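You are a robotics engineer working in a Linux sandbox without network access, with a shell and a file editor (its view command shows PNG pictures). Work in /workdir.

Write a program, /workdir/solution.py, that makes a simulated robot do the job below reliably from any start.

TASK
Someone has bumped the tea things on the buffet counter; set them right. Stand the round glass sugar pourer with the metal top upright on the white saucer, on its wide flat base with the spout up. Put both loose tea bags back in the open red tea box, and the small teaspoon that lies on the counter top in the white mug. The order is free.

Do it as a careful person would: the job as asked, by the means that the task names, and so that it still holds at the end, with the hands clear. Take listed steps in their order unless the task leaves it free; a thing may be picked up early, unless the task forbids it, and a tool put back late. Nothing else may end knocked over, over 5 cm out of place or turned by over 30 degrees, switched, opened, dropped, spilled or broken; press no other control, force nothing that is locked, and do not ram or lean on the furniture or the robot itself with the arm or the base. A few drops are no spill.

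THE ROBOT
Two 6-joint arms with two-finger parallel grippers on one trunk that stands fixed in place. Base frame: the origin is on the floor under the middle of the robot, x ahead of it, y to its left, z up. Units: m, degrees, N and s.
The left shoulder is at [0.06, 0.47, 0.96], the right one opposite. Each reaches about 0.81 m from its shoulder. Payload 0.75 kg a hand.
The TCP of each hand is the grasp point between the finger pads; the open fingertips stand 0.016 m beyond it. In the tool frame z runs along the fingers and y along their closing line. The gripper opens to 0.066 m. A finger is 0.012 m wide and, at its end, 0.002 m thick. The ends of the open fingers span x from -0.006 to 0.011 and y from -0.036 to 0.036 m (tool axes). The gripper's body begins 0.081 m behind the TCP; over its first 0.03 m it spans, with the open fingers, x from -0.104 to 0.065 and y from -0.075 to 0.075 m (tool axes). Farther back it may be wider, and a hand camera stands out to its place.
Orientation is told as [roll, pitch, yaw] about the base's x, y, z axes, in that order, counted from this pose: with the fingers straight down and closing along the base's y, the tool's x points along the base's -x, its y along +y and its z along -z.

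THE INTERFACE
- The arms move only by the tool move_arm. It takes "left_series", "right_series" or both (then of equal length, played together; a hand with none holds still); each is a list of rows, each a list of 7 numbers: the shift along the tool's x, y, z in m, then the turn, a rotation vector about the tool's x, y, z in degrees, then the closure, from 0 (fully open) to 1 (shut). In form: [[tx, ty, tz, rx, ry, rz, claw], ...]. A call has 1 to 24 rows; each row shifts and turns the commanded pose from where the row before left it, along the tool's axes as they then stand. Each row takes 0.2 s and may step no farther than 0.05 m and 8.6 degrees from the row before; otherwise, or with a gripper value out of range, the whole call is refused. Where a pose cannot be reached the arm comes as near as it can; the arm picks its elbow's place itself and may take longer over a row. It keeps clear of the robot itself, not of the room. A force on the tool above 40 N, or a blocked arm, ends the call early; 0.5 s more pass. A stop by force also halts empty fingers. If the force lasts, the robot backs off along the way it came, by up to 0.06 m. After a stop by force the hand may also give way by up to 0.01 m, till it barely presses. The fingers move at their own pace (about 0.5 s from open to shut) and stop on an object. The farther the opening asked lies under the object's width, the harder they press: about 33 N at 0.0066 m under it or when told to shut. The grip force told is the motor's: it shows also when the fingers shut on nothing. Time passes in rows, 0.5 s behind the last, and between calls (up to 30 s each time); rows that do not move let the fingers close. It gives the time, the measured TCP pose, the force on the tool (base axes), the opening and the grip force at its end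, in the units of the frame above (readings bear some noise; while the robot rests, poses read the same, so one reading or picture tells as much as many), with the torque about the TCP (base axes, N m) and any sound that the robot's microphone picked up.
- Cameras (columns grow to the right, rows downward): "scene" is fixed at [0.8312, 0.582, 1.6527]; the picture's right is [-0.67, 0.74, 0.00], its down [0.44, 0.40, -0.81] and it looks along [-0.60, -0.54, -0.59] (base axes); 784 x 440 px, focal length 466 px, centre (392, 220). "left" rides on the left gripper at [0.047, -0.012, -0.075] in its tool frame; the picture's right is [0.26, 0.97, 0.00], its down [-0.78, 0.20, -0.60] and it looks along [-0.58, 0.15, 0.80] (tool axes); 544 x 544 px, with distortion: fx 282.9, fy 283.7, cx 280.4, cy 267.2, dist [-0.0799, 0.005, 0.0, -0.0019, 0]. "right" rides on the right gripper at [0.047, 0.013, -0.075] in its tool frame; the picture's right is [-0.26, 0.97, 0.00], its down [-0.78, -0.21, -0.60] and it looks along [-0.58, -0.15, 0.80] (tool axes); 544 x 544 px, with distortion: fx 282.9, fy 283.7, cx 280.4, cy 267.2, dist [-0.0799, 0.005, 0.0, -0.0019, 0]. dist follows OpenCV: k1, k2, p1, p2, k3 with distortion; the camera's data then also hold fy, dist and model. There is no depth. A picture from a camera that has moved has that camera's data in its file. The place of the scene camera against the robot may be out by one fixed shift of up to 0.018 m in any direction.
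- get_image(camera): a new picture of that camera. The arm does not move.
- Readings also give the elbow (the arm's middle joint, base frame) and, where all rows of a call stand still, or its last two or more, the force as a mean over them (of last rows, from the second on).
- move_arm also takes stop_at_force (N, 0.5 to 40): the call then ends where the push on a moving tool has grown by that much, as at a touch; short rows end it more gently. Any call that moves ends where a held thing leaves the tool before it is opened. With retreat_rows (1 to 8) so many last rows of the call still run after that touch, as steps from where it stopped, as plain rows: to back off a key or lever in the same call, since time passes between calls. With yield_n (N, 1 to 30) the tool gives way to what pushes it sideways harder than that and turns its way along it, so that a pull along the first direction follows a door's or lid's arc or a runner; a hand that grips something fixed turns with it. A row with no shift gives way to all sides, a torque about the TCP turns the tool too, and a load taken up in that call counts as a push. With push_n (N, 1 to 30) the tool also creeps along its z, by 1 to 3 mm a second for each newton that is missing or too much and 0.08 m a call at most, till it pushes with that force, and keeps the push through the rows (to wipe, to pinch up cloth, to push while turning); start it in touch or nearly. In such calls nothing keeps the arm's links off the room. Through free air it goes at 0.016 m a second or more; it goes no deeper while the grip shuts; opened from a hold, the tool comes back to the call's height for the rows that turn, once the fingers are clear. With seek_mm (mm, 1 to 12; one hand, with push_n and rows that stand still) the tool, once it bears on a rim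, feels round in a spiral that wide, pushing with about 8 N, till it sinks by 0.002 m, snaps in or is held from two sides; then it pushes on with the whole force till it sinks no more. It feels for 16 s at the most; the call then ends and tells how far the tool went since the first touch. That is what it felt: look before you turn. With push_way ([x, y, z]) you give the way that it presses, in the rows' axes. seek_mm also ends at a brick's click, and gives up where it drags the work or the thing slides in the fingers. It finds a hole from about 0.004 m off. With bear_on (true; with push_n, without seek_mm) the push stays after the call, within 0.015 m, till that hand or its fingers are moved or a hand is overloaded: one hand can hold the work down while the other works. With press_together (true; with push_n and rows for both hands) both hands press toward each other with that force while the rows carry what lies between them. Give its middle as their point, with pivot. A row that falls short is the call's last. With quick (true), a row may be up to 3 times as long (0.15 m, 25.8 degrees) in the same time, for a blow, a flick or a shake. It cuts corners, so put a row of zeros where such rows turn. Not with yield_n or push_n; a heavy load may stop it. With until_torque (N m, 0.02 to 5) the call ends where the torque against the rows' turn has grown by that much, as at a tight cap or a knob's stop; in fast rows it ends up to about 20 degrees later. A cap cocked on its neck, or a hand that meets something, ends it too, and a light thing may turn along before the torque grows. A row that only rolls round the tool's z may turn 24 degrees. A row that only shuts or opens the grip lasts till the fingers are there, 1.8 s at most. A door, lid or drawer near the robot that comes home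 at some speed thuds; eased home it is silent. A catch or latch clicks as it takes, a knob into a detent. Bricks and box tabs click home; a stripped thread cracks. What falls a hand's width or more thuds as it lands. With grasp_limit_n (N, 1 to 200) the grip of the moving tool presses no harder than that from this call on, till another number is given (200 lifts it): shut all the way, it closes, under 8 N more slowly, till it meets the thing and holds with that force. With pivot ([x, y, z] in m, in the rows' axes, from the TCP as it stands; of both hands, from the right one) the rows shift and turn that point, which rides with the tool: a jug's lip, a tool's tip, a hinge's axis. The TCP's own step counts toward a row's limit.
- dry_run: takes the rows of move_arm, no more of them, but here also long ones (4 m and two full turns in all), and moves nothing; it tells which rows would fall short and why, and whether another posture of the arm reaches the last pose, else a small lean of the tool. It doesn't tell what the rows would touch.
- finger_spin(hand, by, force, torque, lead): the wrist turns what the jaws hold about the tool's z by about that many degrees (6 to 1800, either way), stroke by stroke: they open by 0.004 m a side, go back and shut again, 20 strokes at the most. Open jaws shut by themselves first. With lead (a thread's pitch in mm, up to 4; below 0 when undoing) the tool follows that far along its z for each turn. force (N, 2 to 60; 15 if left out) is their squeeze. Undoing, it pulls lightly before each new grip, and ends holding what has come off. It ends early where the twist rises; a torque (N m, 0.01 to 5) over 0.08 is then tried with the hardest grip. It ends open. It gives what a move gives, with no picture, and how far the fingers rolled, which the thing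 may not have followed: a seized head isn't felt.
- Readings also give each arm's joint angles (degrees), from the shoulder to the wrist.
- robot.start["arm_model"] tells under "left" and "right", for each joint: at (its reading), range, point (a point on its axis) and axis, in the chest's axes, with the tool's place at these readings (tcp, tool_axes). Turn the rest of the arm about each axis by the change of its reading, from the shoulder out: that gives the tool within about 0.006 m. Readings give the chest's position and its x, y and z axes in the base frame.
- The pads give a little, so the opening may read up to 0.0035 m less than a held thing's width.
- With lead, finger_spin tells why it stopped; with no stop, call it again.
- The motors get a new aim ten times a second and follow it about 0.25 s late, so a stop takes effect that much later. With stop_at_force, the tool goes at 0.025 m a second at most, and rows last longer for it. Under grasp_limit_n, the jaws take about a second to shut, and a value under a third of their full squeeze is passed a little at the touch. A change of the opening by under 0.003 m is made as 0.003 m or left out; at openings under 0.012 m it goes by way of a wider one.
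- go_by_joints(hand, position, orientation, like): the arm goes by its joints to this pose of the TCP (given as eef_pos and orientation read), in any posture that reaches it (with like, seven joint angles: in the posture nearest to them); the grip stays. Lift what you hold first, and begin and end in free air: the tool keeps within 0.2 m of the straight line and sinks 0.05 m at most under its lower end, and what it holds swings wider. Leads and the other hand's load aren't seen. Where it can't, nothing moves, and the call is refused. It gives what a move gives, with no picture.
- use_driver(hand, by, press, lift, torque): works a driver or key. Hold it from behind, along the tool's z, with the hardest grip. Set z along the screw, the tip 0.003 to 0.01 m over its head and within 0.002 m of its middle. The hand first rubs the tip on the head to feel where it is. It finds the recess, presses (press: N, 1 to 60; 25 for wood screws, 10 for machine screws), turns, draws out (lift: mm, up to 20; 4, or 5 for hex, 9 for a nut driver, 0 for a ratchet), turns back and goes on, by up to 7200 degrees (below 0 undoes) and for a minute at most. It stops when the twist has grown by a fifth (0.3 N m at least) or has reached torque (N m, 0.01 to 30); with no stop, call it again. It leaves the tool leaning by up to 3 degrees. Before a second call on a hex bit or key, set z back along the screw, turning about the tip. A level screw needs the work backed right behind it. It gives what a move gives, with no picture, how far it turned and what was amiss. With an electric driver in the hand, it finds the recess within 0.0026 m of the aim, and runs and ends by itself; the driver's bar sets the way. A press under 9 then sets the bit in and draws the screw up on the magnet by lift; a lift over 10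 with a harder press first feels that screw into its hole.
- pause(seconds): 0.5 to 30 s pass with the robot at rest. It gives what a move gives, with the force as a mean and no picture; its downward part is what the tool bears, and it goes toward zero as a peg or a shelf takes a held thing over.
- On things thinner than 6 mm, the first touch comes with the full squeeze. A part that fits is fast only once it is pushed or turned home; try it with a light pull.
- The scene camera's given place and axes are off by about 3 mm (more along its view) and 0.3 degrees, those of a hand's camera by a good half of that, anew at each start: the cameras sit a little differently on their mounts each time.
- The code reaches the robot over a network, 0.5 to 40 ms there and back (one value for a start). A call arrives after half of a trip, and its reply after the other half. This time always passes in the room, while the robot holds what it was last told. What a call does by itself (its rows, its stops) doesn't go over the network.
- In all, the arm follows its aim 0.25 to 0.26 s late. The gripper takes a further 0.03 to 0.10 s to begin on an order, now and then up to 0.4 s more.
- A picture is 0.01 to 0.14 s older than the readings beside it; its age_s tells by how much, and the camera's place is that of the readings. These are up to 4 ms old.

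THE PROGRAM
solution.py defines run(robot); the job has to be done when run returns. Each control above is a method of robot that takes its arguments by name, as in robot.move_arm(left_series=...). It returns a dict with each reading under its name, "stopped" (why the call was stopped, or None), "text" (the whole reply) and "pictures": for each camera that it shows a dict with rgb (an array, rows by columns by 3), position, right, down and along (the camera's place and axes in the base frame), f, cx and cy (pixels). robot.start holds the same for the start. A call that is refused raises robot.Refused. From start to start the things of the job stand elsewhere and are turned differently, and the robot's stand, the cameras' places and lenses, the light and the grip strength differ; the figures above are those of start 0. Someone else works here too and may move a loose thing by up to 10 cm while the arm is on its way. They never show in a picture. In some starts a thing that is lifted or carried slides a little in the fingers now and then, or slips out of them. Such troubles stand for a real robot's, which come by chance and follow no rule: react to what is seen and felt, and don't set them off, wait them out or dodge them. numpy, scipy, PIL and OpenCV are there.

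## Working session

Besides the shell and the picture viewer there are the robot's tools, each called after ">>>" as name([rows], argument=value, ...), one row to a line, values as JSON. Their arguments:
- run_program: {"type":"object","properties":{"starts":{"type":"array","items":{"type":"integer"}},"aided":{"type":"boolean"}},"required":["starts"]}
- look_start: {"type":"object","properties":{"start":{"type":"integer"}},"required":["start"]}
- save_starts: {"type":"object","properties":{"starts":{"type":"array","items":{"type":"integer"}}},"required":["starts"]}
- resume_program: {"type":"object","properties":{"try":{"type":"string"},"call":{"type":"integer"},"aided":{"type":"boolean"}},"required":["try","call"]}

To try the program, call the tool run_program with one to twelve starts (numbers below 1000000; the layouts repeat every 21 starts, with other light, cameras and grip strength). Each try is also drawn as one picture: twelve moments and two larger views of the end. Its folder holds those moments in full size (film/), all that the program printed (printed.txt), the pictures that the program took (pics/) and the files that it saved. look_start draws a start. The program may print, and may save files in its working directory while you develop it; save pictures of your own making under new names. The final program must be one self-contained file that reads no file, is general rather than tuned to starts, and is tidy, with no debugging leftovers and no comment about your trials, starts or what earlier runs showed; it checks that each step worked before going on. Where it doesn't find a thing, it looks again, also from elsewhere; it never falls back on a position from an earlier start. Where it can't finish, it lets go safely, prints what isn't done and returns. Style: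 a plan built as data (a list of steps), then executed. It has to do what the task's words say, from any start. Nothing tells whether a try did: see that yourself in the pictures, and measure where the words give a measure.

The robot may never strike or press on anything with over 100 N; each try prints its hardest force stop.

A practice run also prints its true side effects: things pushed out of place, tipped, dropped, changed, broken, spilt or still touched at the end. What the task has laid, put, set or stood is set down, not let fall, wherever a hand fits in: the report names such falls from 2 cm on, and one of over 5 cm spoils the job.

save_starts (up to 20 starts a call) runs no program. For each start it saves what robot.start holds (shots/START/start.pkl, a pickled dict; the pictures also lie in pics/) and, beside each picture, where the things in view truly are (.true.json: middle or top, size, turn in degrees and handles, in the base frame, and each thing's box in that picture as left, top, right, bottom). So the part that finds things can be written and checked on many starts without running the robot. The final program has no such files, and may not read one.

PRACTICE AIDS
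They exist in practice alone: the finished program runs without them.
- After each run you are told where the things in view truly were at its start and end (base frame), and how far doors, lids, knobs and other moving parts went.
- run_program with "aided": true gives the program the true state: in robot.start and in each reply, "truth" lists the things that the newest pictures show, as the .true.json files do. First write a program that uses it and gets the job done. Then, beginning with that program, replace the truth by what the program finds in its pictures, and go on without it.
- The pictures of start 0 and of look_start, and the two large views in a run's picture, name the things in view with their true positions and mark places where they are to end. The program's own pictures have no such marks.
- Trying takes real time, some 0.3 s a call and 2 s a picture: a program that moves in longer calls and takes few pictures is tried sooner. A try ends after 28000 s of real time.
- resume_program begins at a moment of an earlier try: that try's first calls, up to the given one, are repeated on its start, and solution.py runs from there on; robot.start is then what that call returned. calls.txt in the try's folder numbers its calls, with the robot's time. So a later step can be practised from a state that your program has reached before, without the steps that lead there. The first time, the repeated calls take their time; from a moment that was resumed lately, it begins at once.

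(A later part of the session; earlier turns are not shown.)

View /workdir/pics/m.png

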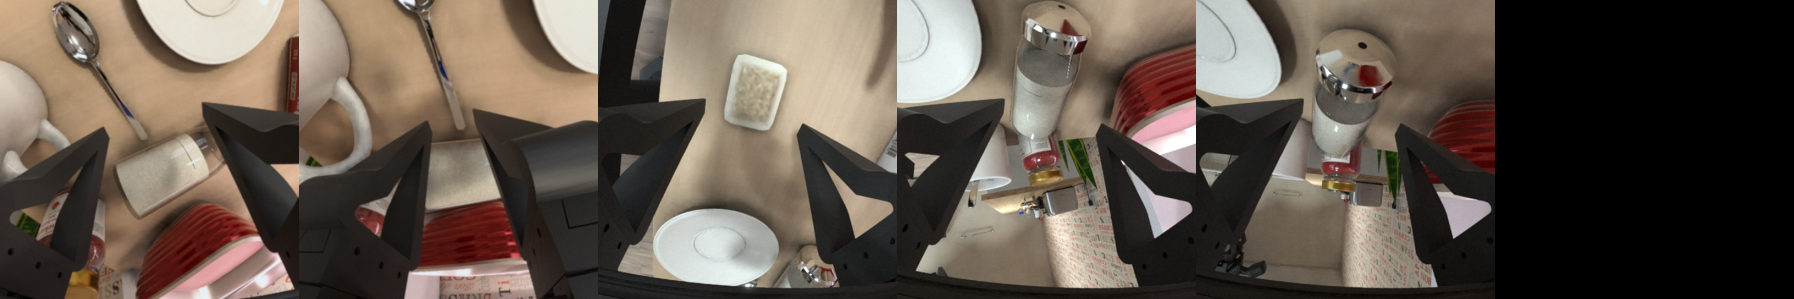

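```bash
cd /workdir && wc -l src/*.py && cat src/00_head.py src/58_world.py src/60_job.py
```

```text
   13 src/00_head.py
  117 src/10_kin.py
  204 src/20_cal.py
  214 src/30_arm.py
  138 src/40_shapes.py
  144 src/45_find.py
  128 src/50_room.py
  103 src/55_plan.py
  346 src/57_ways.py
  120 src/58_world.py
  340 src/60_job.py
 1867 total
import contextlib
import copy
import functools
import itertools
import math
import operator
from typing import NamedTuple

import cv2
import numpy as np
from scipy import ndimage, optimize
from scipy.spatial.transform import Rotation

# ---------------------------------------------------------------- knowing where things are

THINGS = (("saucer", SAUCER), ("mug", MUG), ("tea box", BOX), ("sugar pourer", POURER, UPRIGHT_POURER),
          ("first tea bag", BAG), ("second tea bag", BAG), ("teaspoon", SPOON))
WORKSPACE = (0.2, -0.5), (0.78, 0.5)


class World:
    """The things of the job, the counter and what else stands on it."""

    def __init__(self):
        self.things = {name: Thing(name, *shapes) for name, *shapes in THINGS}
        self.corner = None
        self.clutter = np.zeros(GROUND.shape[:2])
        self.fixtures = self.clutter    # the clutter as it was when no thing was missing

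    def placed(self, *without):
        return [thing for thing in self.things.values() if thing.pose is not None and thing not in without]

    def heights(self, base, *without):
        return np.max([base] + [thing.heights() for thing in self.placed(*without)], 0)

    def space(self, *without):
        return Space(self.heights(self.clutter, *without), self.clutter, self.corner)

    def fits(self, shape, find, others, views):
        """Whether a thing can be where it seems to be: in sight, on the counter, and not where something else is."""
        trial = Thing("", shape, pose=find.pose)
        heights = others if find.score > 1.6 * shape.enough else np.maximum(others, self.fixtures)
        covered = heights[trial.heights() > 0] > COUNTER
        seen = np.any([view.sees(view.project(trial.outline())) for view in views], 0)
        on_counter = self.corner is None or self.corner.local(trial.pose.p)[:2].min() > 0
        return covered.mean() < 0.4 and seen.mean() > 0.75 and on_counter

    def sightings(self, thing, shape, views, low, high, least=1.0):
        """Good fits of a thing in a shape: on the counter within a rectangle, or on the saucer."""
        saucer = self.things["saucer"]
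        places = [((low, high, 10 if shape is SPOON else 6, COUNTER), [thing])]
        if saucer.pose is not None and shape.edges not in (saucer_edges, mug_edges, box_edges):
            middle = saucer.pose.p[:2]
            places.append(((middle - 0.06, middle + 0.06, 2, COUNTER + SAUCER_WELL), [thing, saucer]))
        for place, without in places:
            others = self.heights(0 * self.clutter, *without)
            for find in search(shape, views, *place):
                if find.score > least * shape.enough and self.fits(shape, find, others, views):
                    yield find
        if thing.pose is not None and shape is thing.shape:
            again = nearby(shape, thing.pose, views)
            if again.score > shape.enough * (0.75 if again.pose.gap(thing.pose)[0] < 0.005 else 1):
                yield again._replace(score=1.3 * again.score)

    def find(self, thing, views, reach=None, least=1.0):
        """Look for a thing in some views, within reach of its last place or anywhere; tells whether it is there."""
        low, high = WORKSPACE if reach is None else (thing.pose.p[:2] - reach, thing.pose.p[:2] + reach)
        best = 0, None, None
        for shape in thing.shapes if reach is None else [thing.shape]:
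            for find in self.sightings(thing, shape, views, low, high, least) if best[0] < 1.2 else ():
                doubts = sum(np.linalg.norm(find.pose.p - place) < 0.015 for place in thing.doubts)
                best = max(best, (find.score / shape.enough * 0.7 ** doubts, shape, find.pose), key=lambda fit: fit[0])
        merit, shape, pose = best
        note('  find',thing.name,round(merit,2),'' if not merit else (pose.p.round(3),int(bearing(pose.R[:,2 if shape is POURER else 0]))),'' if not merit or thing.pose is None else np.array(pose.gap(thing.pose)))  #dbg
        if merit:
            stayed = reach is not None and pose.gap(thing.pose)[1] < 1
            thing.shape, thing.pose = shape, with_ear(pose, views) if shape is MUG and not stayed else pose
        return merit > 0

    def update(self, views):
        """Find the things and the free space anew, and see what is done. Things in the box or mug needn't show."""
        spoon, mug, pourer = (self.things[name] for name in ("teaspoon", "mug", "sugar pourer"))
        for thing in sorted(self.things.values(), key=lambda thing: thing.done and thing.shape is BAG):
            if thing is not spoon and not self.find(thing, views, least=1.0 if thing.done else 0.72):
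                thing.pose = None
            if thing.shape is BAG and thing.pose is not None:
                thing.done = False
        if not self.placed():
            raise Trouble("none of the things is to be seen")
        pourer.done = self.pourer_stands(views)
        spoon.done = spoon.done or bool(spoon.faults) and mug.pose is not None and self.spoon_is_in(spoon, mug, views)
        self.corner = counter_corner(views, self.placed())
        self.clutter = clutter_heights(views, self.placed(), self.corner)
        if all(thing.done or thing.pose is not None for thing in self.things.values() if thing is not spoon):
            self.fixtures = self.clutter
        if not spoon.done and not self.find(spoon, views, least=0.85):
            spoon.pose = None

    def bag_is_in(self, bag, box, views):
        """A bag sinks out of sight in the box: it counts as inside if the box stands and no bag has come to lie by it."""
        bag.pose = None
        if not self.find(box, views, 0.03):
            return False
        return not any(self.sightings(bag, BAG, views, box.pose.p[:2] - 0.13, box.pose.p[:2] + 0.13))

    def spoon_is_in(self, spoon, mug, views):
        """Whether a view from close above the mug shows the spoon's handle in it."""
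        self.find(mug, views, 0.03)
        rim = mug.pose.apply(ring(0.04, MUG_HEIGHT))
        for view in views:
            ray = view.pose.p - rim.mean(0)
            if view.sees(view.project(rim)).mean() > 0.7 and np.linalg.norm(ray) < 0.3 and unit(ray)[2] > 0.5:
                find = spoon_in(nearby(MUG, mug.pose, [view]).pose, view)
                note('  spoon in mug',find.score)  #dbg
                if find.score > 0.33:
                    spoon.pose = find.pose
                    return True
        return False

    def pourer_is_on(self, pourer, saucer, views):
        pourer.shape, pourer.pose = UPRIGHT_POURER, UPRIGHT_POURER.rest.moved(saucer.pose.p + UP * SAUCER_WELL)
        self.find(saucer, views, 0.03)
        return self.find(pourer, views, 0.05) and self.pourer_stands(views)

    def pourer_stands(self, views):
        """Whether the pourer stands level in the saucer's well; after some tries a little less is asked."""
        pourer, saucer = self.things["sugar pourer"], self.things["saucer"]
        if pourer.shape is not UPRIGHT_POURER or pourer.pose is None or saucer.pose is None:
            return False
        outward = (pourer.pose.p - saucer.pose.p) * [1, 1, 0]
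        note('  stands',outward*1000,lean(pourer.pose,outward,views))  #dbg
        return (np.linalg.norm(outward) < 0.005
                or np.linalg.norm(outward) < 0.015 and lean(pourer.pose, outward, views) < 5 + len(pourer.faults))
# ---------------------------------------------------------------- the job

class Goal(NamedTuple):
    """What a step is to bring about, and how that is seen."""
    target: str
    reached: callable       # World's test, given the thing, the target and some views
    sights: np.ndarray      # the points to look at for it, in the target's frame
    slope: float            # how steeply to look down at them


class Step(NamedTuple):
    text: str
    thing: str
    ways: tuple
    goal: Goal


IN_BOX = Goal("tea box", World.bag_is_in, np.r_[elements(rectangle(0.064, 0.025, BOX_HEIGHT), 0.025)[0],
                                                elements(rectangle(0.1, 0.07, 0), 0.05)[0]], 90)
IN_MUG = Goal("mug", World.spoon_is_in, np.r_[ring(0.05, 0.13, 10), ring(0.02, 0.02, 10)], 90)
ON_SAUCER = Goal("saucer", World.pourer_is_on, np.r_[ring(0.06, 0.02, 10), ring(0.03, 0.14, 10)], 45)

PLAN = [
    Step("put the first tea bag in the tea box", "first tea bag", (BagToBox, BagToBoxByItsEnds), IN_BOX),
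    Step("put the second tea bag in the tea box", "second tea bag", (BagToBox, BagToBoxByItsEnds), IN_BOX),
    Step("put the teaspoon in the mug", "teaspoon", (SpoonToMug,), IN_MUG),
    Step("stand the sugar pourer on the saucer", "sugar pourer", (PourerToSaucer,), ON_SAUCER),
]
# Places of the right hand for the survey, with its lean and roll; the left hand's are their mirror image.
SURVEY = (((0.42, -0.38, 1.15), 40, -150), ((0.50, -0.20, 1.15), 25, -150), ((0.38, -0.12, 1.15), 20, -70),
          ((0.32, -0.16, 1.15), 5, 30), ((0.25, -0.18, 1.16), 50, 130), ((0.40, 0.0, 1.18), 45, 150),
          ((0.50, -0.20, 1.15), 30, 150))
TRIES = 5           # for each step
FAULTS = (Trouble, ValueError, cv2.error)


class Job:
    def __init__(self, robot):
        self.arms = {side: Arm(robot, side) for side in ("left", "right")}
        self.calibration = Calibration({side: arm.chain for side, arm in self.arms.items()})
        self.calibrated = False
        self.world = World()

    # ---- looking

    def look(self, arm, load=None):
        view = arm.look(load)
        view.pose = self.calibration.camera(view)[0]
        return view

    def look_round(self, variation):
        """Pictures of the whole counter from both hands."""
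        views = []
        for arm, mirror in ((self.arms["left"], -1), (self.arms["right"], 1)):
            arm.synchronise()
            arm.set_opening(FULL_OPENING)
            for place, lean, roll in SURVEY:
                place = np.add(place, np.multiply(variation, (0.02, -0.04, 0.01))) * [1, mirror, 1]
                goal = arm.chain.solve(arm.leaning(place, lean, roll * mirror * (1 - 0.15 * variation)))
                arm.follow(np.linspace(arm.joints, goal, 11)[1:], still=3)
                views.append(self.look(arm))
            arm.follow(np.linspace(arm.joints, arm.home + arm.offsets, 11)[1:])
        return views

    def calibrate(self, views):
        """Learn the arms' errors from the pictures: by their features first, then also by the things in them."""
        for view in views:
            self.calibration.add(view)
        matches = self.calibration.solve()
        note('matches',matches)  #dbg
        if min(matches.values()) < 60:
            raise Trouble("the hand cameras' pictures do not match")
        for _ in range(2):
            found = [thing for thing in self.world.things.values() if thing.shape is not SPOON
                     and self.world.find(thing, views, None if thing.pose is None else 0.01)]
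            marks = [landmark(thing.shape, thing.pose, views) for thing in found]
            self.calibration.landmarks = [mark for mark in marks if len(mark[1]) > 1]
            self.calibration.solve()
        for side, arm in self.arms.items():
            arm.offsets = self.calibration.joint_offsets(side)
            note(side,arm.offsets,self.calibration.errors[side][6:9]*1000)  #dbg
        self.calibrated = True

    def survey(self, variation):
        """Look over the counter: where the things are, and whether what was done still holds."""
        self.park()
        views = self.look_round(variation)
        try:
            if not self.calibrated:
                self.calibrate(views)
            self.world.update(views)
        finally:
            for view in views:
                view.cache.clear()

    def look_at(self, arm, space, points, near, load=None, **options):
        goal = viewpoint(arm, space, points, near, load, **options)
        arm.follow(*route(arm, space, goal, load), still=3, speed=1 if load is None else 0.6)
        return self.look(arm, load)

    def locate(self, arm, space, thing, near, load=None, **options):
        """Have a fresh look at a thing, and at its surroundings if it isn't there; tells whether it has stayed."""
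        before = thing.pose
        views = [self.look_at(arm, space, thing.outline(), near, load, **options)]
        shifts = list(ring(0.07, 0.0, 3)[:3])
        while not self.world.find(thing, views, 0.12):
            if not shifts:
                thing.doubts.append(before.p)
                raise Trouble(f"the {thing.name} is not where it was")
            shift = shifts.pop()
            points = before.p + shift + ring(0.07, thing.shape.level, 16)
            views.append(self.look_at(arm, space, points, near.moved(shift + 0.04 * UP), load, **options))
        distance, angle = thing.pose.gap(before)
        return distance < 0.008 and angle < 6

    def confirm(self, arm, thing, load=None):
        """Whether a thing is still in its place, as far as the hand sees it from where it is."""
        view = self.look(arm, load)
        if view.sees(view.project(thing.outline())).mean() < 0.18:
            note('  confirm',thing.name,'out of sight')  #dbg
            return True
        find = nearby(thing.shape, thing.pose, [view], 0.002)
        note('  confirm',thing.name,find.score,np.array(find.pose.gap(thing.pose)))  #dbg
        return find.score > thing.shape.enough * 0.65 and find.pose.gap(thing.pose)[0] < 0.005

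    def check(self, step, arm):
        """Whether a step has worked, by a look at its target and, in doubt, another from elsewhere."""
        thing, target = self.world.things[step.thing], self.world.things[step.goal.target]
        space, sights = self.world.space(), target.pose.apply(step.goal.sights)
        arm.set_opening(FULL_OPENING)
        for near in (arm.tool, arm.leaning(arm.tool.p, 20, np.clip(arm.joints[5], -140, 140))):
            view = self.look_at(arm, space, sights, near, slope=step.goal.slope)
            note('  check view',unit(view.pose.p-sights.mean(0)).round(2),round(np.linalg.norm(view.pose.p-sights.mean(0)),2),view.sees(view.project(sights)).mean())  #dbg
            if step.goal.reached(self.world, thing, target, [view]):
                return True
        return False

    # ---- moving a thing

    def choose(self, step, *without):
        """The cheapest transfer for a step, if need be as if some other things were gone."""
        thing, target = self.world.things[step.thing], self.world.things[step.goal.target]
        for missing in (thing, target):
            if missing.pose is None:
                raise Trouble(f"the {missing.name} is not to be seen")
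        space, middle, transfers = self.world.space(thing, *without), (thing.pose.p + target.pose.p) / 2, []
        arms = sorted(self.arms.values(), key=lambda arm: np.linalg.norm(middle - arm.chain.shoulder))
        for arm, way in itertools.product(arms, step.ways):
            transfers.append(way(arm, thing, target, REGRIP + 6 * len(thing.faults)).plan(space))
            note(' plan',arm.side,way.__name__,round(transfers[-1].cost,1),np.array(transfers[-1].grip).round(3),len(without))  #dbg
            if transfers[-1].cost < EASY:
                break
        best = min(transfers, key=lambda transfer: transfer.cost); t,op,c=best.grips(*best.grip); note('  gripgap',round(1000*hand_gaps(space,t,op).min(),1),best.arm.chain.solve(t).round())  #dbg
        return min(transfers, key=lambda transfer: transfer.cost)

    def bring(self, arm, space, goal, load=None):
        arm.follow(*route(arm, space, arm.chain.solve(goal), load), speed=0.7 if load is None else 0.5, still=2)
        arm.settle(goal, 0.0025)

    def approach(self, transfer):
        """Bring the open hand over a thing; tells whether that is still there to be taken as planned."""
        arm, thing, space = transfer.arm, transfer.thing, self.world.space(transfer.thing)
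        for wary in (True, False):
            arm.set_opening(FULL_OPENING)
            if not self.locate(arm, space, thing, transfer.grip_pose(0.06)):
                return False
            arm.set_opening(transfer.grips(*transfer.grip)[1])
            self.bring(arm, space, transfer.grip_pose(transfer.hover))
            if not wary or self.confirm(arm, thing):
                return True

    def take(self, transfer, deeper):
        """Go down to a thing, grip it and lift it; tells whether the fingers caught it."""
        arm, thing, height = transfer.arm, transfer.thing, transfer.clearance - deeper
        arm.go_through(transfer.grip_pose(0.012), speed=0.25)
        arm.settle(transfer.grip_pose(0.012))
        arm.go_through(transfer.grip_pose(height), speed=0.12)
        note('  down',((arm.tool.p-transfer.grip_pose().p)*1000).round(1),arm.force,int(arm.joints[2]))  #dbg
        if transfer.height() > 0.0055:
            thing.bad_grips.append(transfer.grip_pose())
            raise Trouble(f"something holds the hand up over the {thing.name}")
        if transfer.height() > transfer.clearance + 0.0012:
            height -= transfer.height() - transfer.clearance - 0.0005
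            arm.go_through(transfer.grip_pose(height), speed=0.1)
        transfer.close(height)
        note('  shut',arm.opening,arm.reply[arm.side+'_finger_force'],((arm.tool.p-transfer.grip_pose().p)*1000).round(1))  #dbg
        if not transfer.holding():
            self.let_go(transfer)
            return False
        transfer.lift(self.world.space(thing))
        spy('lifted',transfer)  #dbg
        transfer.feel()
        return True

    def set_down(self, transfer, release):
        """Lower the thing to a pose of the hand, let go and rise."""
        arm = transfer.arm
        transfer.prepare()
        arm.go_through(release.moved(-transfer.sink * UP), speed=0.2)
        note('  set',((arm.tool.p-release.p)*1000).round(1),arm.opening,arm.force)  #dbg
        spy('set',transfer,self.look(arm))  #dbg
        transfer.feel()
        transfer.thing.pose, transfer.hold = release @ transfer.hold, None
        arm.set_opening(transfer.let_go, still=4)
        arm.rise(0.07)

    def deliver(self, transfer):
        arm, target, wary = transfer.arm, transfer.target, True
        for _ in range(4):
            space, load = self.world.space(transfer.thing), transfer.load()
            cost = transfer.plan_release(space)
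            note('  release',round(cost,1),transfer.release.round(3),'el',int(arm.chain.solve(transfer.release_pose())[2]))  #dbg
            if cost > transfer.regrip + 1:
                raise Trouble(f"the {transfer.thing.name} needs another grip")
            if self.locate(arm, space, target, transfer.release_pose(transfer.entry), load, freedom=transfer.freedom):
                self.bring(arm, space, transfer.release_pose(transfer.entry), load)
                spy('above',transfer)  #dbg
                transfer.feel()
                if not wary or self.confirm(arm, target, load):
                    return self.set_down(transfer, transfer.release_pose())
                wary = False
        raise Trouble(f"the {target.name} does not stay in its place")

    def let_go(self, transfer):
        """Open the fingers and draw them back."""
        arm, transfer.hold = transfer.arm, None
        arm.set_opening(max(transfer.let_go, arm.opening), still=3)
        arm.rise(0.05, way_in(arm.tool))

    def back_off(self, transfer):
        """Put down what the hand holds, on a free place or else right below it, and get clear."""
        arm = transfer.arm
        if transfer.rest is not None and transfer.hold is not None:
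            transfer.thing.pose = None
            arm.shut(transfer.force)
        for _ in range(3):
            if transfer.rest is not None and transfer.holding():
                with contextlib.suppress(Trouble):
                    space = self.world.space(transfer.thing)
                    place = transfer.free_place(space)
                    note('  free place',(place@transfer.hold).p,transfer.rest.p,np.array((place@transfer.hold).gap(transfer.rest)))  #dbg
                    self.bring(arm, space, place.moved(0.03 * UP), transfer.load())
                    self.set_down(transfer, place)
        if transfer.rest is not None and transfer.holding():
            with contextlib.suppress(Trouble):
                arm.go_through(arm.tool.moved(UP * (COUNTER - arm.tool.apply(transfer.load())[:, 2].min())), speed=0.1)
        with contextlib.suppress(Trouble):
            self.let_go(transfer)

    def perform(self, step, transfer):
        """Do a step, planning anew when its thing has been moved or missed."""
        thing, misses = transfer.thing, 0
        for _ in range(7):
            if transfer.cost > HOPELESS:
                raise Trouble(f"no hand gets at the {thing.name}")
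            self.park(but=transfer.arm)
            try:
                if not self.approach(transfer):
                    transfer = self.choose(step)
                    continue
                if not self.take(transfer, 0.0015 * misses):
                    misses += 1
                    if misses == 3:
                        break
                    transfer = self.choose(step)
                    continue
                self.deliver(transfer)
            except FAULTS as fault:
                note('TROUBLE',fault,len(transfer.arm.robot.log))  #dbg
                lost_over_target = transfer.over_target()
                self.back_off(transfer)
                if not lost_over_target or thing.pose is not None:
                    raise
            thing.done = self.check(step, transfer.arm)
            spy('after',transfer)  #dbg
            if not thing.done:
                raise Trouble(f"the {thing.name} is not seen at the {step.goal.target}")
            return
        thing.doubts.append(thing.pose.p)
        thing.bad_grips.append(transfer.grip_pose())
        raise Trouble(f"the fingers do not catch the {thing.name}")

    def park(self, but=None):
        for arm in self.arms.values():
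            if arm is not but and np.abs(arm.reading - arm.home).max() > 10:
                home = arm.home + arm.offsets
                arm.follow(*([[home]] if self.world.corner is None else route(arm, self.world.space(), home)))

    # ---- the plan

    def pending(self):
        """The steps that are left; those that have failed again and again come last."""
        things = self.world.things
        steps = [step for step in PLAN if not things[step.thing].done and len(things[step.thing].faults) < TRIES]
        return sorted(steps, key=lambda step: len(things[step.thing].faults) // 2)

    def work(self, steps):
        """Do steps in their order, till one fails. A thing that the others hem in is taken after them."""
        put_off = set()
        while steps:
            step = steps.pop(0)
            note(step.text,len(self.arms['left'].robot.log))  #dbg
            others = [self.world.things[other.thing] for other in steps]
            try:
                transfer = self.choose(step)
                if (others and step.thing not in put_off and transfer.cost > 2 * EASY
                        and self.choose(step, *others).cost < transfer.cost - 5):
                    put_off.add(step.thing)
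                    steps.append(step)
                else:
                    self.perform(step, transfer)
            except FAULTS as fault:
                note('FAULT',fault)  #dbg
                if not isinstance(fault,Trouble): import traceback; note(traceback.format_exc())  #dbg
                return self.world.things[step.thing].faults.append(fault)


def run(robot):
    job = Job(robot)
    failed_surveys = []
    for count in range(TRIES * len(PLAN)):
        try:
            job.survey(count % 2)
        except FAULTS as fault:
            note('FAULT survey',fault)  #dbg
            if not isinstance(fault,Trouble): import traceback; note(traceback.format_exc())  #dbg
            failed_surveys.append(fault)
            if len(failed_surveys) < 3:
                continue
            break
        if not job.pending():
            break
        job.work(job.pending())
    with contextlib.suppress(*FAULTS):
        job.park()
    for step in PLAN:
        thing = job.world.things[step.thing]
        if not thing.done:
            reasons = thing.faults or failed_surveys or ["it did not hold"]
            print(f"Not done: {step.text} ({reasons[-1]}).")
```

```bash
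cd /workdir && cat src/57_ways.py
```

```text
# ---------------------------------------------------------------- ways to move the things

EASY = 8            # the cost below which no better plan is sought
REGRIP = 18         # the cost of laying a thing down on a free place and taking it anew
HOPELESS = 60       # the cost from which a plan is not tried


class Transfer:
    """One arm taking a thing to a target. Subclasses turn a few numbers into the hand's poses to grip and to let go."""
    spin = 0                    # the turn from the thing's length to the tool's x
    hover = 0.035               # how far before the grip the hand stops for a last look
    clearance = 0.001           # how far over the counter the fingertips close
    sink = 0.0                  # how far beyond its place the thing is lowered
    stretch = 12                # the stretching of the elbow that counts as one unit of cost
    freedom = FREE              # how far the loaded hand may turn for a look

    def __init__(self, arm, thing, target, regrip):
        self.arm, self.thing, self.target, self.regrip = arm, thing, target, regrip
        self.cost = self.grip = self.release = None
        self.hold = None        # the thing's pose in the tool's axes, while it is held
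        self.rest = None        # the pose in which it could be put down again
        self.wishes = []        # costs and poses, in the thing's axes, of the grips that a regrip should allow

    def holding(self):
        return self.hold is not None and self.widths[0] < self.arm.opening < self.widths[1]

    def feel(self):
        if not self.holding():
            raise Trouble(f"the {self.thing.name} has slipped out")

    def load(self):
        return self.hold.apply(self.outline)

    def over_target(self):
        return self.hold is not None and np.linalg.norm(((self.arm.tool @ self.hold).p - self.target.pose.p)[:2]) < 0.06

    def grip_pose(self, height=0.0):
        tool = self.grips(*self.grip)[0]
        return tool.moved(height * way_in(tool))

    def height(self):
        """How far the hand is over its grip."""
        grip = self.grip_pose()
        return (self.arm.tool.p - grip.p) @ way_in(grip)

    def release_pose(self, height=0.0):
        return self.releases(self.hold, *self.release)[0].moved(height * UP)

    def flat_grips(self, along, tilt, cant, opening, flip):
        """Hand poses with the fingertips on the counter, on both sides of a flat thing."""
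        heading = self.thing.pose.R @ rot_z(self.spin)
        axes = heading @ rot_x(cant) @ rot_y(tilt) @ DOWNWARD @ rot_z(flip)
        tools = Pose(self.thing.pose.p + np.multiply.outer(along, heading[:, 0]) - axes @ PAD, axes)
        lowest = tools.apply(fingers(opening))[..., 2].min(-1)
        return tools.moved(np.multiply.outer(self.thing.pose.p[2] - lowest, UP))

    def lowered(self, x, y, axes, height):
        """Poses of the thing over places of the target, with its lowest point at given heights."""
        places = np.stack([x, y, 0 * x], -1)
        lowest = Pose(0 * places, axes).apply(self.outline)[..., 2].min(-1)
        return Pose(self.target.pose.apply(places) + np.multiply.outer(height - lowest, UP), axes)

    def strain(self, *tools):
        """The cost of going through some poses in turn; high where a joint would have to whirl round."""
        q = np.array([self.arm.chain.solve(poses) for poses in tools])
        return strain(self.arm, q, self.stretch).max(0) + (np.abs(np.diff(q, axis=0)).max((0, -1), initial=0) / 45) ** 2

    def travel(self, start, tools):
        return np.abs(self.arm.chain.solve(tools) - self.arm.chain.solve(start)).max(-1) / 150

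    def grip_cost(self, space, flip, numbers):
        tools, opening, cost = self.grips(*numbers, flip)
        above = tools.moved(0.04 * way_in(tools))
        gaps = np.minimum(hand_gaps(space, tools, opening), hand_gaps(space, above, opening))
        for bad in self.thing.bad_grips:
            cost = cost + 12 * np.exp(-((tools.R - bad.R) ** 2).sum((-1, -2)) / 0.4 - ((tools.p - bad.p) ** 2).sum(-1) / 0.002)
        return cost + crowding(gaps) + self.strain(tools, above)

    def release_cost(self, space, start, hold, numbers):
        tools, hold, cost = self.releases(hold, *numbers)
        gaps = hand_gaps(space, tools, self.let_go, hold.apply(self.outline) if self.inside else None)
        return cost + crowding(gaps) + self.strain(tools, tools.moved(self.entry * UP)) + self.travel(start, tools)

    def plan(self, space):
        """Find the cheapest grip with the release that it allows, or one to lay the thing down for a better grip."""
        count = len(self.grip_bounds)

        def total(flip, numbers):
            tools = self.grips(*numbers[:count], flip)[0]
            return (self.grip_cost(space, flip, numbers[:count])
                    + self.release_cost(space, tools, tools.inverse() @ self.thing.pose, numbers[count:]))

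        grips = {flip: cheapest(functools.partial(self.grip_cost, space, flip), self.grip_bounds) for flip in (0, 180)}
        self.cost, self.grip = min((cost, (*grip, flip)) for flip, (cost, grip) in grips.items())
        if self.cost > HOPELESS:
            return self
        plans = []
        for flip, bounds in itertools.product(grips, self.release_bounds):
            cost, both = cheapest(functools.partial(total, flip), self.grip_bounds + bounds, rounds=60)
            plans.append((cost, (*both[:count], flip), tuple(both[count:])))
        if min(plans)[0] > self.cost + self.regrip:
            self.wishes = list(self.best_grips(space))
            self.regrip += max(0, min(cost for cost, _ in self.wishes) - EASY)
        self.cost, self.grip, self.release = min(*plans, (self.cost + self.regrip, self.grip, min(plans)[2]))
        return self

    def best_grips(self, space):
        """The grips that would suit the target best if the thing lay handy: their costs and poses in its axes."""
        count, back = len(self.grip_bounds), self.thing.pose.inverse()

        def total(flip, numbers):
            tools, _, cost = self.grips(*numbers[:count], flip)
            return cost + self.release_cost(space, self.arm.tool, (back @ tools).inverse(), numbers[count:])

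        for flip, bounds in itertools.product((0, 180), self.release_bounds):
            cost, both = cheapest(functools.partial(total, flip), self.grip_bounds + bounds, rounds=30)
            yield cost, back @ self.grips(*both[:count], flip)[0]

    def plan_release(self, space):
        """Find the cheapest release of the thing as it is held; returns its cost."""
        cost = functools.partial(self.release_cost, space, self.arm.tool, self.hold)
        plans = [cheapest(cost, bounds, self.release) for bounds in self.release_bounds]
        cost, self.release = min(plans, key=operator.itemgetter(0))
        return cost

    def free_place(self, space):
        """The hand's pose to put the thing down on the counter, with room around it and for the next grip."""
        def poses(x, y, yaw):
            return Pose(self.rest.p + np.stack([x, y, 0 * x], -1), rot_z(yaw) @ self.rest.R) @ self.hold.inverse()

        def hand_cost(tools, opening):
            return crowding(hand_gaps(space, tools, opening)) + self.strain(tools, tools.moved(0.03 * UP))

        def cost(numbers):
            tools = poses(*numbers)
            outline = tools.apply(self.load())
            inland = space.corner.local(outline)[..., :2].min(-1) + 0.015
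            wishes = [cost + hand_cost(tools @ self.hold @ grip, self.let_go + 0.01) for cost, grip in self.wishes]
            return (crowding((np.minimum(space.gaps(outline), inland) - 0.015) / 2) + hand_cost(tools, self.let_go)
                    + np.min(wishes or [0], 0).clip(0, 40) + ((numbers.T / [0.07, 0.07, 70]) ** 2).sum(1))

        value, numbers = cheapest(cost, [(-0.15, 0.15), (-0.15, 0.15), (-120, 120)])
        note('  free cost',value,numbers,np.array([c for c,_ in self.wishes]).round())  #dbg
        return poses(*numbers)

    def close(self, height):
        """Shut the fingers on the thing; where they catch on something, a little higher."""
        for lift in (0.0015, 0.003, 0.0045, None):
            self.arm.shut(self.force)
            if self.arm.opening < self.widths[1] or lift is None:
                break
            note('  stalled',self.arm.opening)  #dbg
            self.arm.go_through(self.grip_pose(height + lift), speed=0.1)
        self.hold = self.arm.tool.inverse() @ self.thing.pose

    def lift(self, space):
        """Draw the thing out from under whatever overhangs it, and raise it."""
        start, way = self.arm.tool, way_in(self.arm.tool)
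        shifts = np.concatenate([ring(length, 0, 12) for length in (0, 0.01, 0.02, 0.035, 0.05)])
        ends, halfway = (Pose(start.p + share * shifts, np.tile(start.R, (len(shifts), 1, 1))) for share in (1, 0.5))
        cost = (crowding(hand_gaps(space, ends, self.arm.opening, self.load()) + 0.003)
                + crowding(hand_gaps(space, halfway, self.arm.opening))
                + self.strain(ends.moved(0.04 * way)) + np.linalg.norm(shifts, axis=1) / 0.008)
        clear = ends.pick(cost.argmin()).moved(0.002 * way)
        if cost.argmin()>12: note('  escape',clear.p-start.p,cost.min(),cost[0])  #dbg
        self.rest = Pose(self.thing.pose.p * [1, 1, 0] + UP * (COUNTER + 0.003), self.thing.pose.R)
        self.arm.go_through(clear, clear.moved(0.04 * way), speed=0.3)

    def prepare(self):
        """Get ready for the last way down."""


class BagToBox(Transfer):
    """The soft bag is pinched across its width and lowered into the box."""
    widths, force, let_go, entry, inside = (0.001, 0.012), 15, 0.05, 0.065, True
    outline = np.concatenate([elements(rectangle(0.028, 0.012, z), 0.008)[0] for z in (0.001, 0.013)]
                             + [rectangle(0.024, 0.008, -0.009)])       # its free end may droop
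    grip_bounds = [(-0.0135, 0.0135), (-45, 45), (-4, 4), (0.05, FULL_OPENING)]
    release_bounds = [[(-0.03, 0.03), (-0.012, 0.012), (0.022, 0.042), yaw, tilt, (-45, 45)]
                      for yaw in ((-140, -40), (40, 140)) for tilt in ((-85, -40), (40, 85))]

    def grips(self, along, tilt, cant, opening, flip):
        cost = (along / 0.025) ** 2 + (tilt / 50) ** 2 + (cant / 2.5) ** 2 + (FULL_OPENING - opening) / 0.01
        return self.flat_grips(along, tilt, cant, opening, flip), opening, cost

    def releases(self, hold, x, y, drop, yaw, tilt, cant):
        axes = self.target.pose.R @ rot_z(yaw) @ rot_x(cant) @ rot_y(tilt) @ rot_z(-self.spin)
        bags = self.lowered(x, y, axes, BOX_FLOOR + drop)
        return bags @ hold.inverse(), hold, (bags.p[..., 2] - COUNTER - 0.055) / 0.005


class BagToBoxByItsEnds(BagToBox):
    let_go, spin = 0.062, 90
    outline = np.concatenate([elements(rectangle(0.018, 0.022, z), 0.008)[0] for z in (0.001, 0.016)])
    grip_bounds = [(-0.002, 0.002), (-45, 45), (-4, 4), (FULL_OPENING, FULL_OPENING)]

    def grips(self, *numbers):
        tools, opening, cost = super().grips(*numbers)
        return tools, opening, cost + 8

    def best_grips(self, space):
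        return BagToBox(self.arm, self.thing, self.target, self.regrip).best_grips(space)


class SpoonToMug(Transfer):
    """The spoon is taken by its handle and stood in the mug, bowl first."""
    widths, force, let_go, entry, inside = (0.0005, 0.014), 30, 0.02, 0.1, True
    clearance = 0.0005
    outline = np.r_[spoon_bowl(1, 0.008, 10), elements(SPOON_BACK, 0.008)[0]]
    grip_bounds = [(-0.045, 0.015), (-50, 50), (-14, 14), (0.016, 0.03)]
    release_bounds = [[(-0.025, 0.025), (-0.025, 0.025), (0.004, 0.03), (yaw - 80, yaw + 80), (-25, 25), (-25, 25)]
                      for yaw in (-120, 0, 120)]

    def grips(self, along, tilt, cant, opening, flip):
        cost = ((along + 0.025) / 0.02) ** 2 + (tilt / 50) ** 2 + (cant / 8) ** 2 + (0.03 - opening) / 0.01
        return self.flat_grips(along, tilt, cant, opening, flip), opening, cost

    def releases(self, hold, x, y, drop, yaw, tilt, cant):
        spoons = self.lowered(x, y, rot_z(yaw) @ rot_x(cant) @ rot_y(90 + tilt), MUG_FLOOR + drop)
        return spoons @ hold.inverse(), hold, drop / 0.005 + (np.maximum(drop - 0.015, 0) / 0.004) ** 2

    def close(self, height):
        """Canted fingers leave the counter as they close, so the hand follows them down before the last bit."""
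        wide = self.grip
        self.grip = (*wide[:3], 0.01, wide[4])
        self.arm.set_opening(0.013, still=2)
        self.arm.go_through(self.grip_pose(height), speed=0.1)
        super().close(height)
        self.grip = wide


class PourerToSaucer(Transfer):
    """The pourer is held lightly by its neck, so that it swings upright under its own weight, and carried firmly."""
    widths, force, let_go, entry, inside = (0.047, 0.061), 6, FULL_OPENING, 0.032, False
    hover, clearance, sink, stretch, freedom = 0.045, 0.0, 0.003, 7, (25, 3, 3)
    outline = np.concatenate([ring(radius, z, 12) for radius, z in ((0.034, -POURER_END), (0.032, -0.035), (0.03, 0))])
    grip_bounds = [(0.043, 0.056), (-60, 60), (-48, 48), (0.003, 0.013), (-90, 90)]
    swing_bounds = [(0.008, 0.05), (-0.1, 0.1), (-0.1, 0.1), (-60, 60), (-80, 80)]
    tilts = np.arange(-60, 61, 5)

    def grips(self, along, tilt, cant, depth, yaw, flip):
        pourer = self.thing.pose
        heading = rot_z(yaw) if pourer.R[2, 2] > 0.7 else rot_z(bearing(pourer.R[:, 2])) @ rot_x(cant)
        neck = Pose(pourer.apply(np.multiply.outer(along, UP)), heading @ rot_y(tilt) @ DOWNWARD @ rot_z(flip))
        tools = neck @ LEVEL.moved(np.multiply.outer(depth, UP) - PAD)
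        palm = pourer.local(tools.apply(PALM))
        beside = np.hypot(palm[..., 0], palm[..., 1]) - np.interp(palm[..., 2], (-POURER_END, 0.05), (0.034, 0.026))
        gaps = np.concatenate([np.maximum(beside, np.abs(palm[..., 2]) - POURER_END) - 0.002,
                               tools.apply(fingers(FULL_OPENING))[..., 2] - COUNTER + 0.008], -1)
        too_low = np.maximum(0.043 - pourer.local(neck.p + neck.R[..., 2] * np.asarray(depth)[..., None])[..., 2], 0)
        return tools, FULL_OPENING, (crowding(gaps) + (tilt / 50) ** 2 + (cant / 20) ** 2 + (too_low / 0.004) ** 2
                                     + ((along - 0.047) / 0.008) ** 2 + ((0.013 - depth) / 0.006) ** 2)

    @staticmethod
    def pivot(hold):
        """Where the fingers cross the pourer's axis: how far along it, and the point in the tool's axes."""
        along = ((PAD - hold.p) * hold.R[..., 2]).sum(-1)
        return along, hold.p + hold.R[..., 2] * along[..., None]

    def hanging(self, hold, base, yaw, tilt):
        """Poses of the hand, and of the pourer in it, when that hangs with its base at a place.

        In fingers that crossed it askew, it slides down as it comes straight."""
        pourer = UPRIGHT_POURER.rest.moved(base)
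        along, pivot = self.pivot(hold)
        along = along + 0.017 * np.abs(hold.R[..., 1, 2])
        neck = Pose(pourer.p + np.multiply.outer(along, UP), rot_z(yaw) @ rot_y(tilt) @ DOWNWARD)
        tools = neck @ LEVEL.moved(-pivot)
        return tools, tools.inverse() @ pourer

    def releases(self, hold, yaw, tilt):
        """The pourer comes to stand a little toward the camera's side of the fingers, so they aim beside the middle."""
        aim = self.target.pose.p + rot_z(yaw) @ [0.0065, 0, SAUCER_WELL]
        return *self.hanging(hold, aim, yaw, tilt), (tilt / 60) ** 2

    def swing(self, start, out, x, y, tilt, turned):
        """The hand's poses as it backs out along the fingers, then levels, turns and rises; and the hold after that."""
        yaw, cant = bearing(start.R[..., 1]) - 90, np.degrees(np.arcsin(start.R[..., 2, 1]))
        leaning = rot_x(-cant) @ rot_z(-yaw) @ start.R @ DOWNWARD
        lean = np.degrees(np.arctan2(leaning[..., 0, 2], leaning[..., 0, 0]))
        base = np.stack([self.thing.pose.p[0] + x, self.thing.pose.p[1] + y, COUNTER + 0.038 + 0 * x], -1)
        end, hold = self.hanging(start.inverse() @ self.thing.pose, base, yaw + turned, tilt)
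        first = start.p + out[..., None] * way_in(start)
        return [Pose(first + (end.p - first) * share,
                     rot_z(yaw + turned * share) @ rot_x(cant * max(0, 1 - 1.5 * share))
                     @ rot_y(lean + (tilt - lean) * share) @ DOWNWARD) for share in np.linspace(0, 1, 5)], hold

    def trailing(self, start, tools):
        """Points on the pourer's axis while its base slides over the counter toward the place under its neck."""
        along, pivot = self.pivot(start.inverse() @ self.thing.pose)
        neck, length = (tools @ LEVEL.moved(pivot)).p, along + POURER_END
        rise = np.clip((neck[..., 2] - COUNTER) / np.hypot(length, 0.034), 0, 1)
        slope = np.where(rise < 1, np.arcsin(rise) - np.arctan2(0.034, length), np.pi / 2)[..., None]
        side = np.sign(np.cross(start.R[..., 1], UP) @ self.thing.pose.R[:, 2])[..., None]
        axis = side * unit(np.cross(tools.R[..., 1], UP)) * np.cos(slope) + way_in(tools) * np.sin(slope)
        return neck[:, None] - axis[:, None] * np.array([[0.03], [0.06], [0.09]])

    def ending(self, space, start):
        """For each tilt of the hand, the cost of setting the pourer on the saucer with it."""
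        yaws, tilts = np.meshgrid(np.arange(-180, 180, 10), self.tilts)
        costs = self.release_cost(space, start, start.inverse() @ self.thing.pose, (yaws.ravel(), tilts.ravel()))
        return np.minimum(costs.reshape(yaws.shape).min(1), self.regrip)

    def swing_cost(self, space, start, ending, numbers):
        way, hold = self.swing(start, *numbers)
        rubbing = [np.maximum(0.035 - space.gaps(self.trailing(start, tools)).min(-1), 0) / 0.004 for tools in way[1:]]
        return (sum(crowding(hand_gaps(space, tools, FULL_OPENING - 0.01)) for tools in way) / 2
                + np.square(rubbing).sum(0) + crowding(space.gaps((way[-1] @ hold).apply(self.outline)))
                + self.strain(*way) + np.interp(numbers[3], self.tilts, ending)
                + ((numbers.T / [0.05, 0.05, 0.05, 200, 60]) ** 2).sum(1))

    def plan(self, space):
        """Find the cheapest grip, with the swing that it allows."""
        count = len(self.grip_bounds)

        def total(flip, ending, numbers):
            return (self.grip_cost(space, flip, numbers[:count])
                    + self.swing_cost(space, self.grips(*numbers[:count], flip)[0], ending, numbers[count:]))

        plans = []
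        for flip in (0, 180):
            grip = cheapest(functools.partial(self.grip_cost, space, flip), self.grip_bounds)[1]
            tool = self.grips(*grip, flip)[0]
            ending = self.ending(space, tool)
            swing = cheapest(functools.partial(self.swing_cost, space, tool, ending), self.swing_bounds, rounds=20)[1]
            cost, both = cheapest(functools.partial(total, flip, ending), self.grip_bounds + self.swing_bounds,
                                  np.r_[grip, swing], rounds=60)
            plans.append((cost, (*both[:count], flip)))
        self.cost, self.grip = min(plans)
        return self

    def lift(self, space):
        start = self.arm.tool
        cost = functools.partial(self.swing_cost, space, start, self.ending(space, start))
        value, numbers = cheapest(cost, self.swing_bounds)
        way, self.hold = self.swing(start, *numbers)
        note('  swing',value,numbers,'elbow',[int(self.arm.chain.solve(t)[2]) for t in [start]+way])  #dbg
        self.thing.shape = UPRIGHT_POURER
        self.rest = UPRIGHT_POURER.rest.moved((way[-1] @ self.hold).p * [1, 1, 0] + UP * COUNTER)
        self.release_bounds = [[(yaw - 80, yaw + 80), (numbers[3] - 3, numbers[3] + 3)] for yaw in (-120, 0, 120)]
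        self.arm.go_through(*way, speed=0.25)
        self.arm.send([], still=5)
        self.arm.shut(20)

    def prepare(self):
        self.arm.shut(self.force)
```

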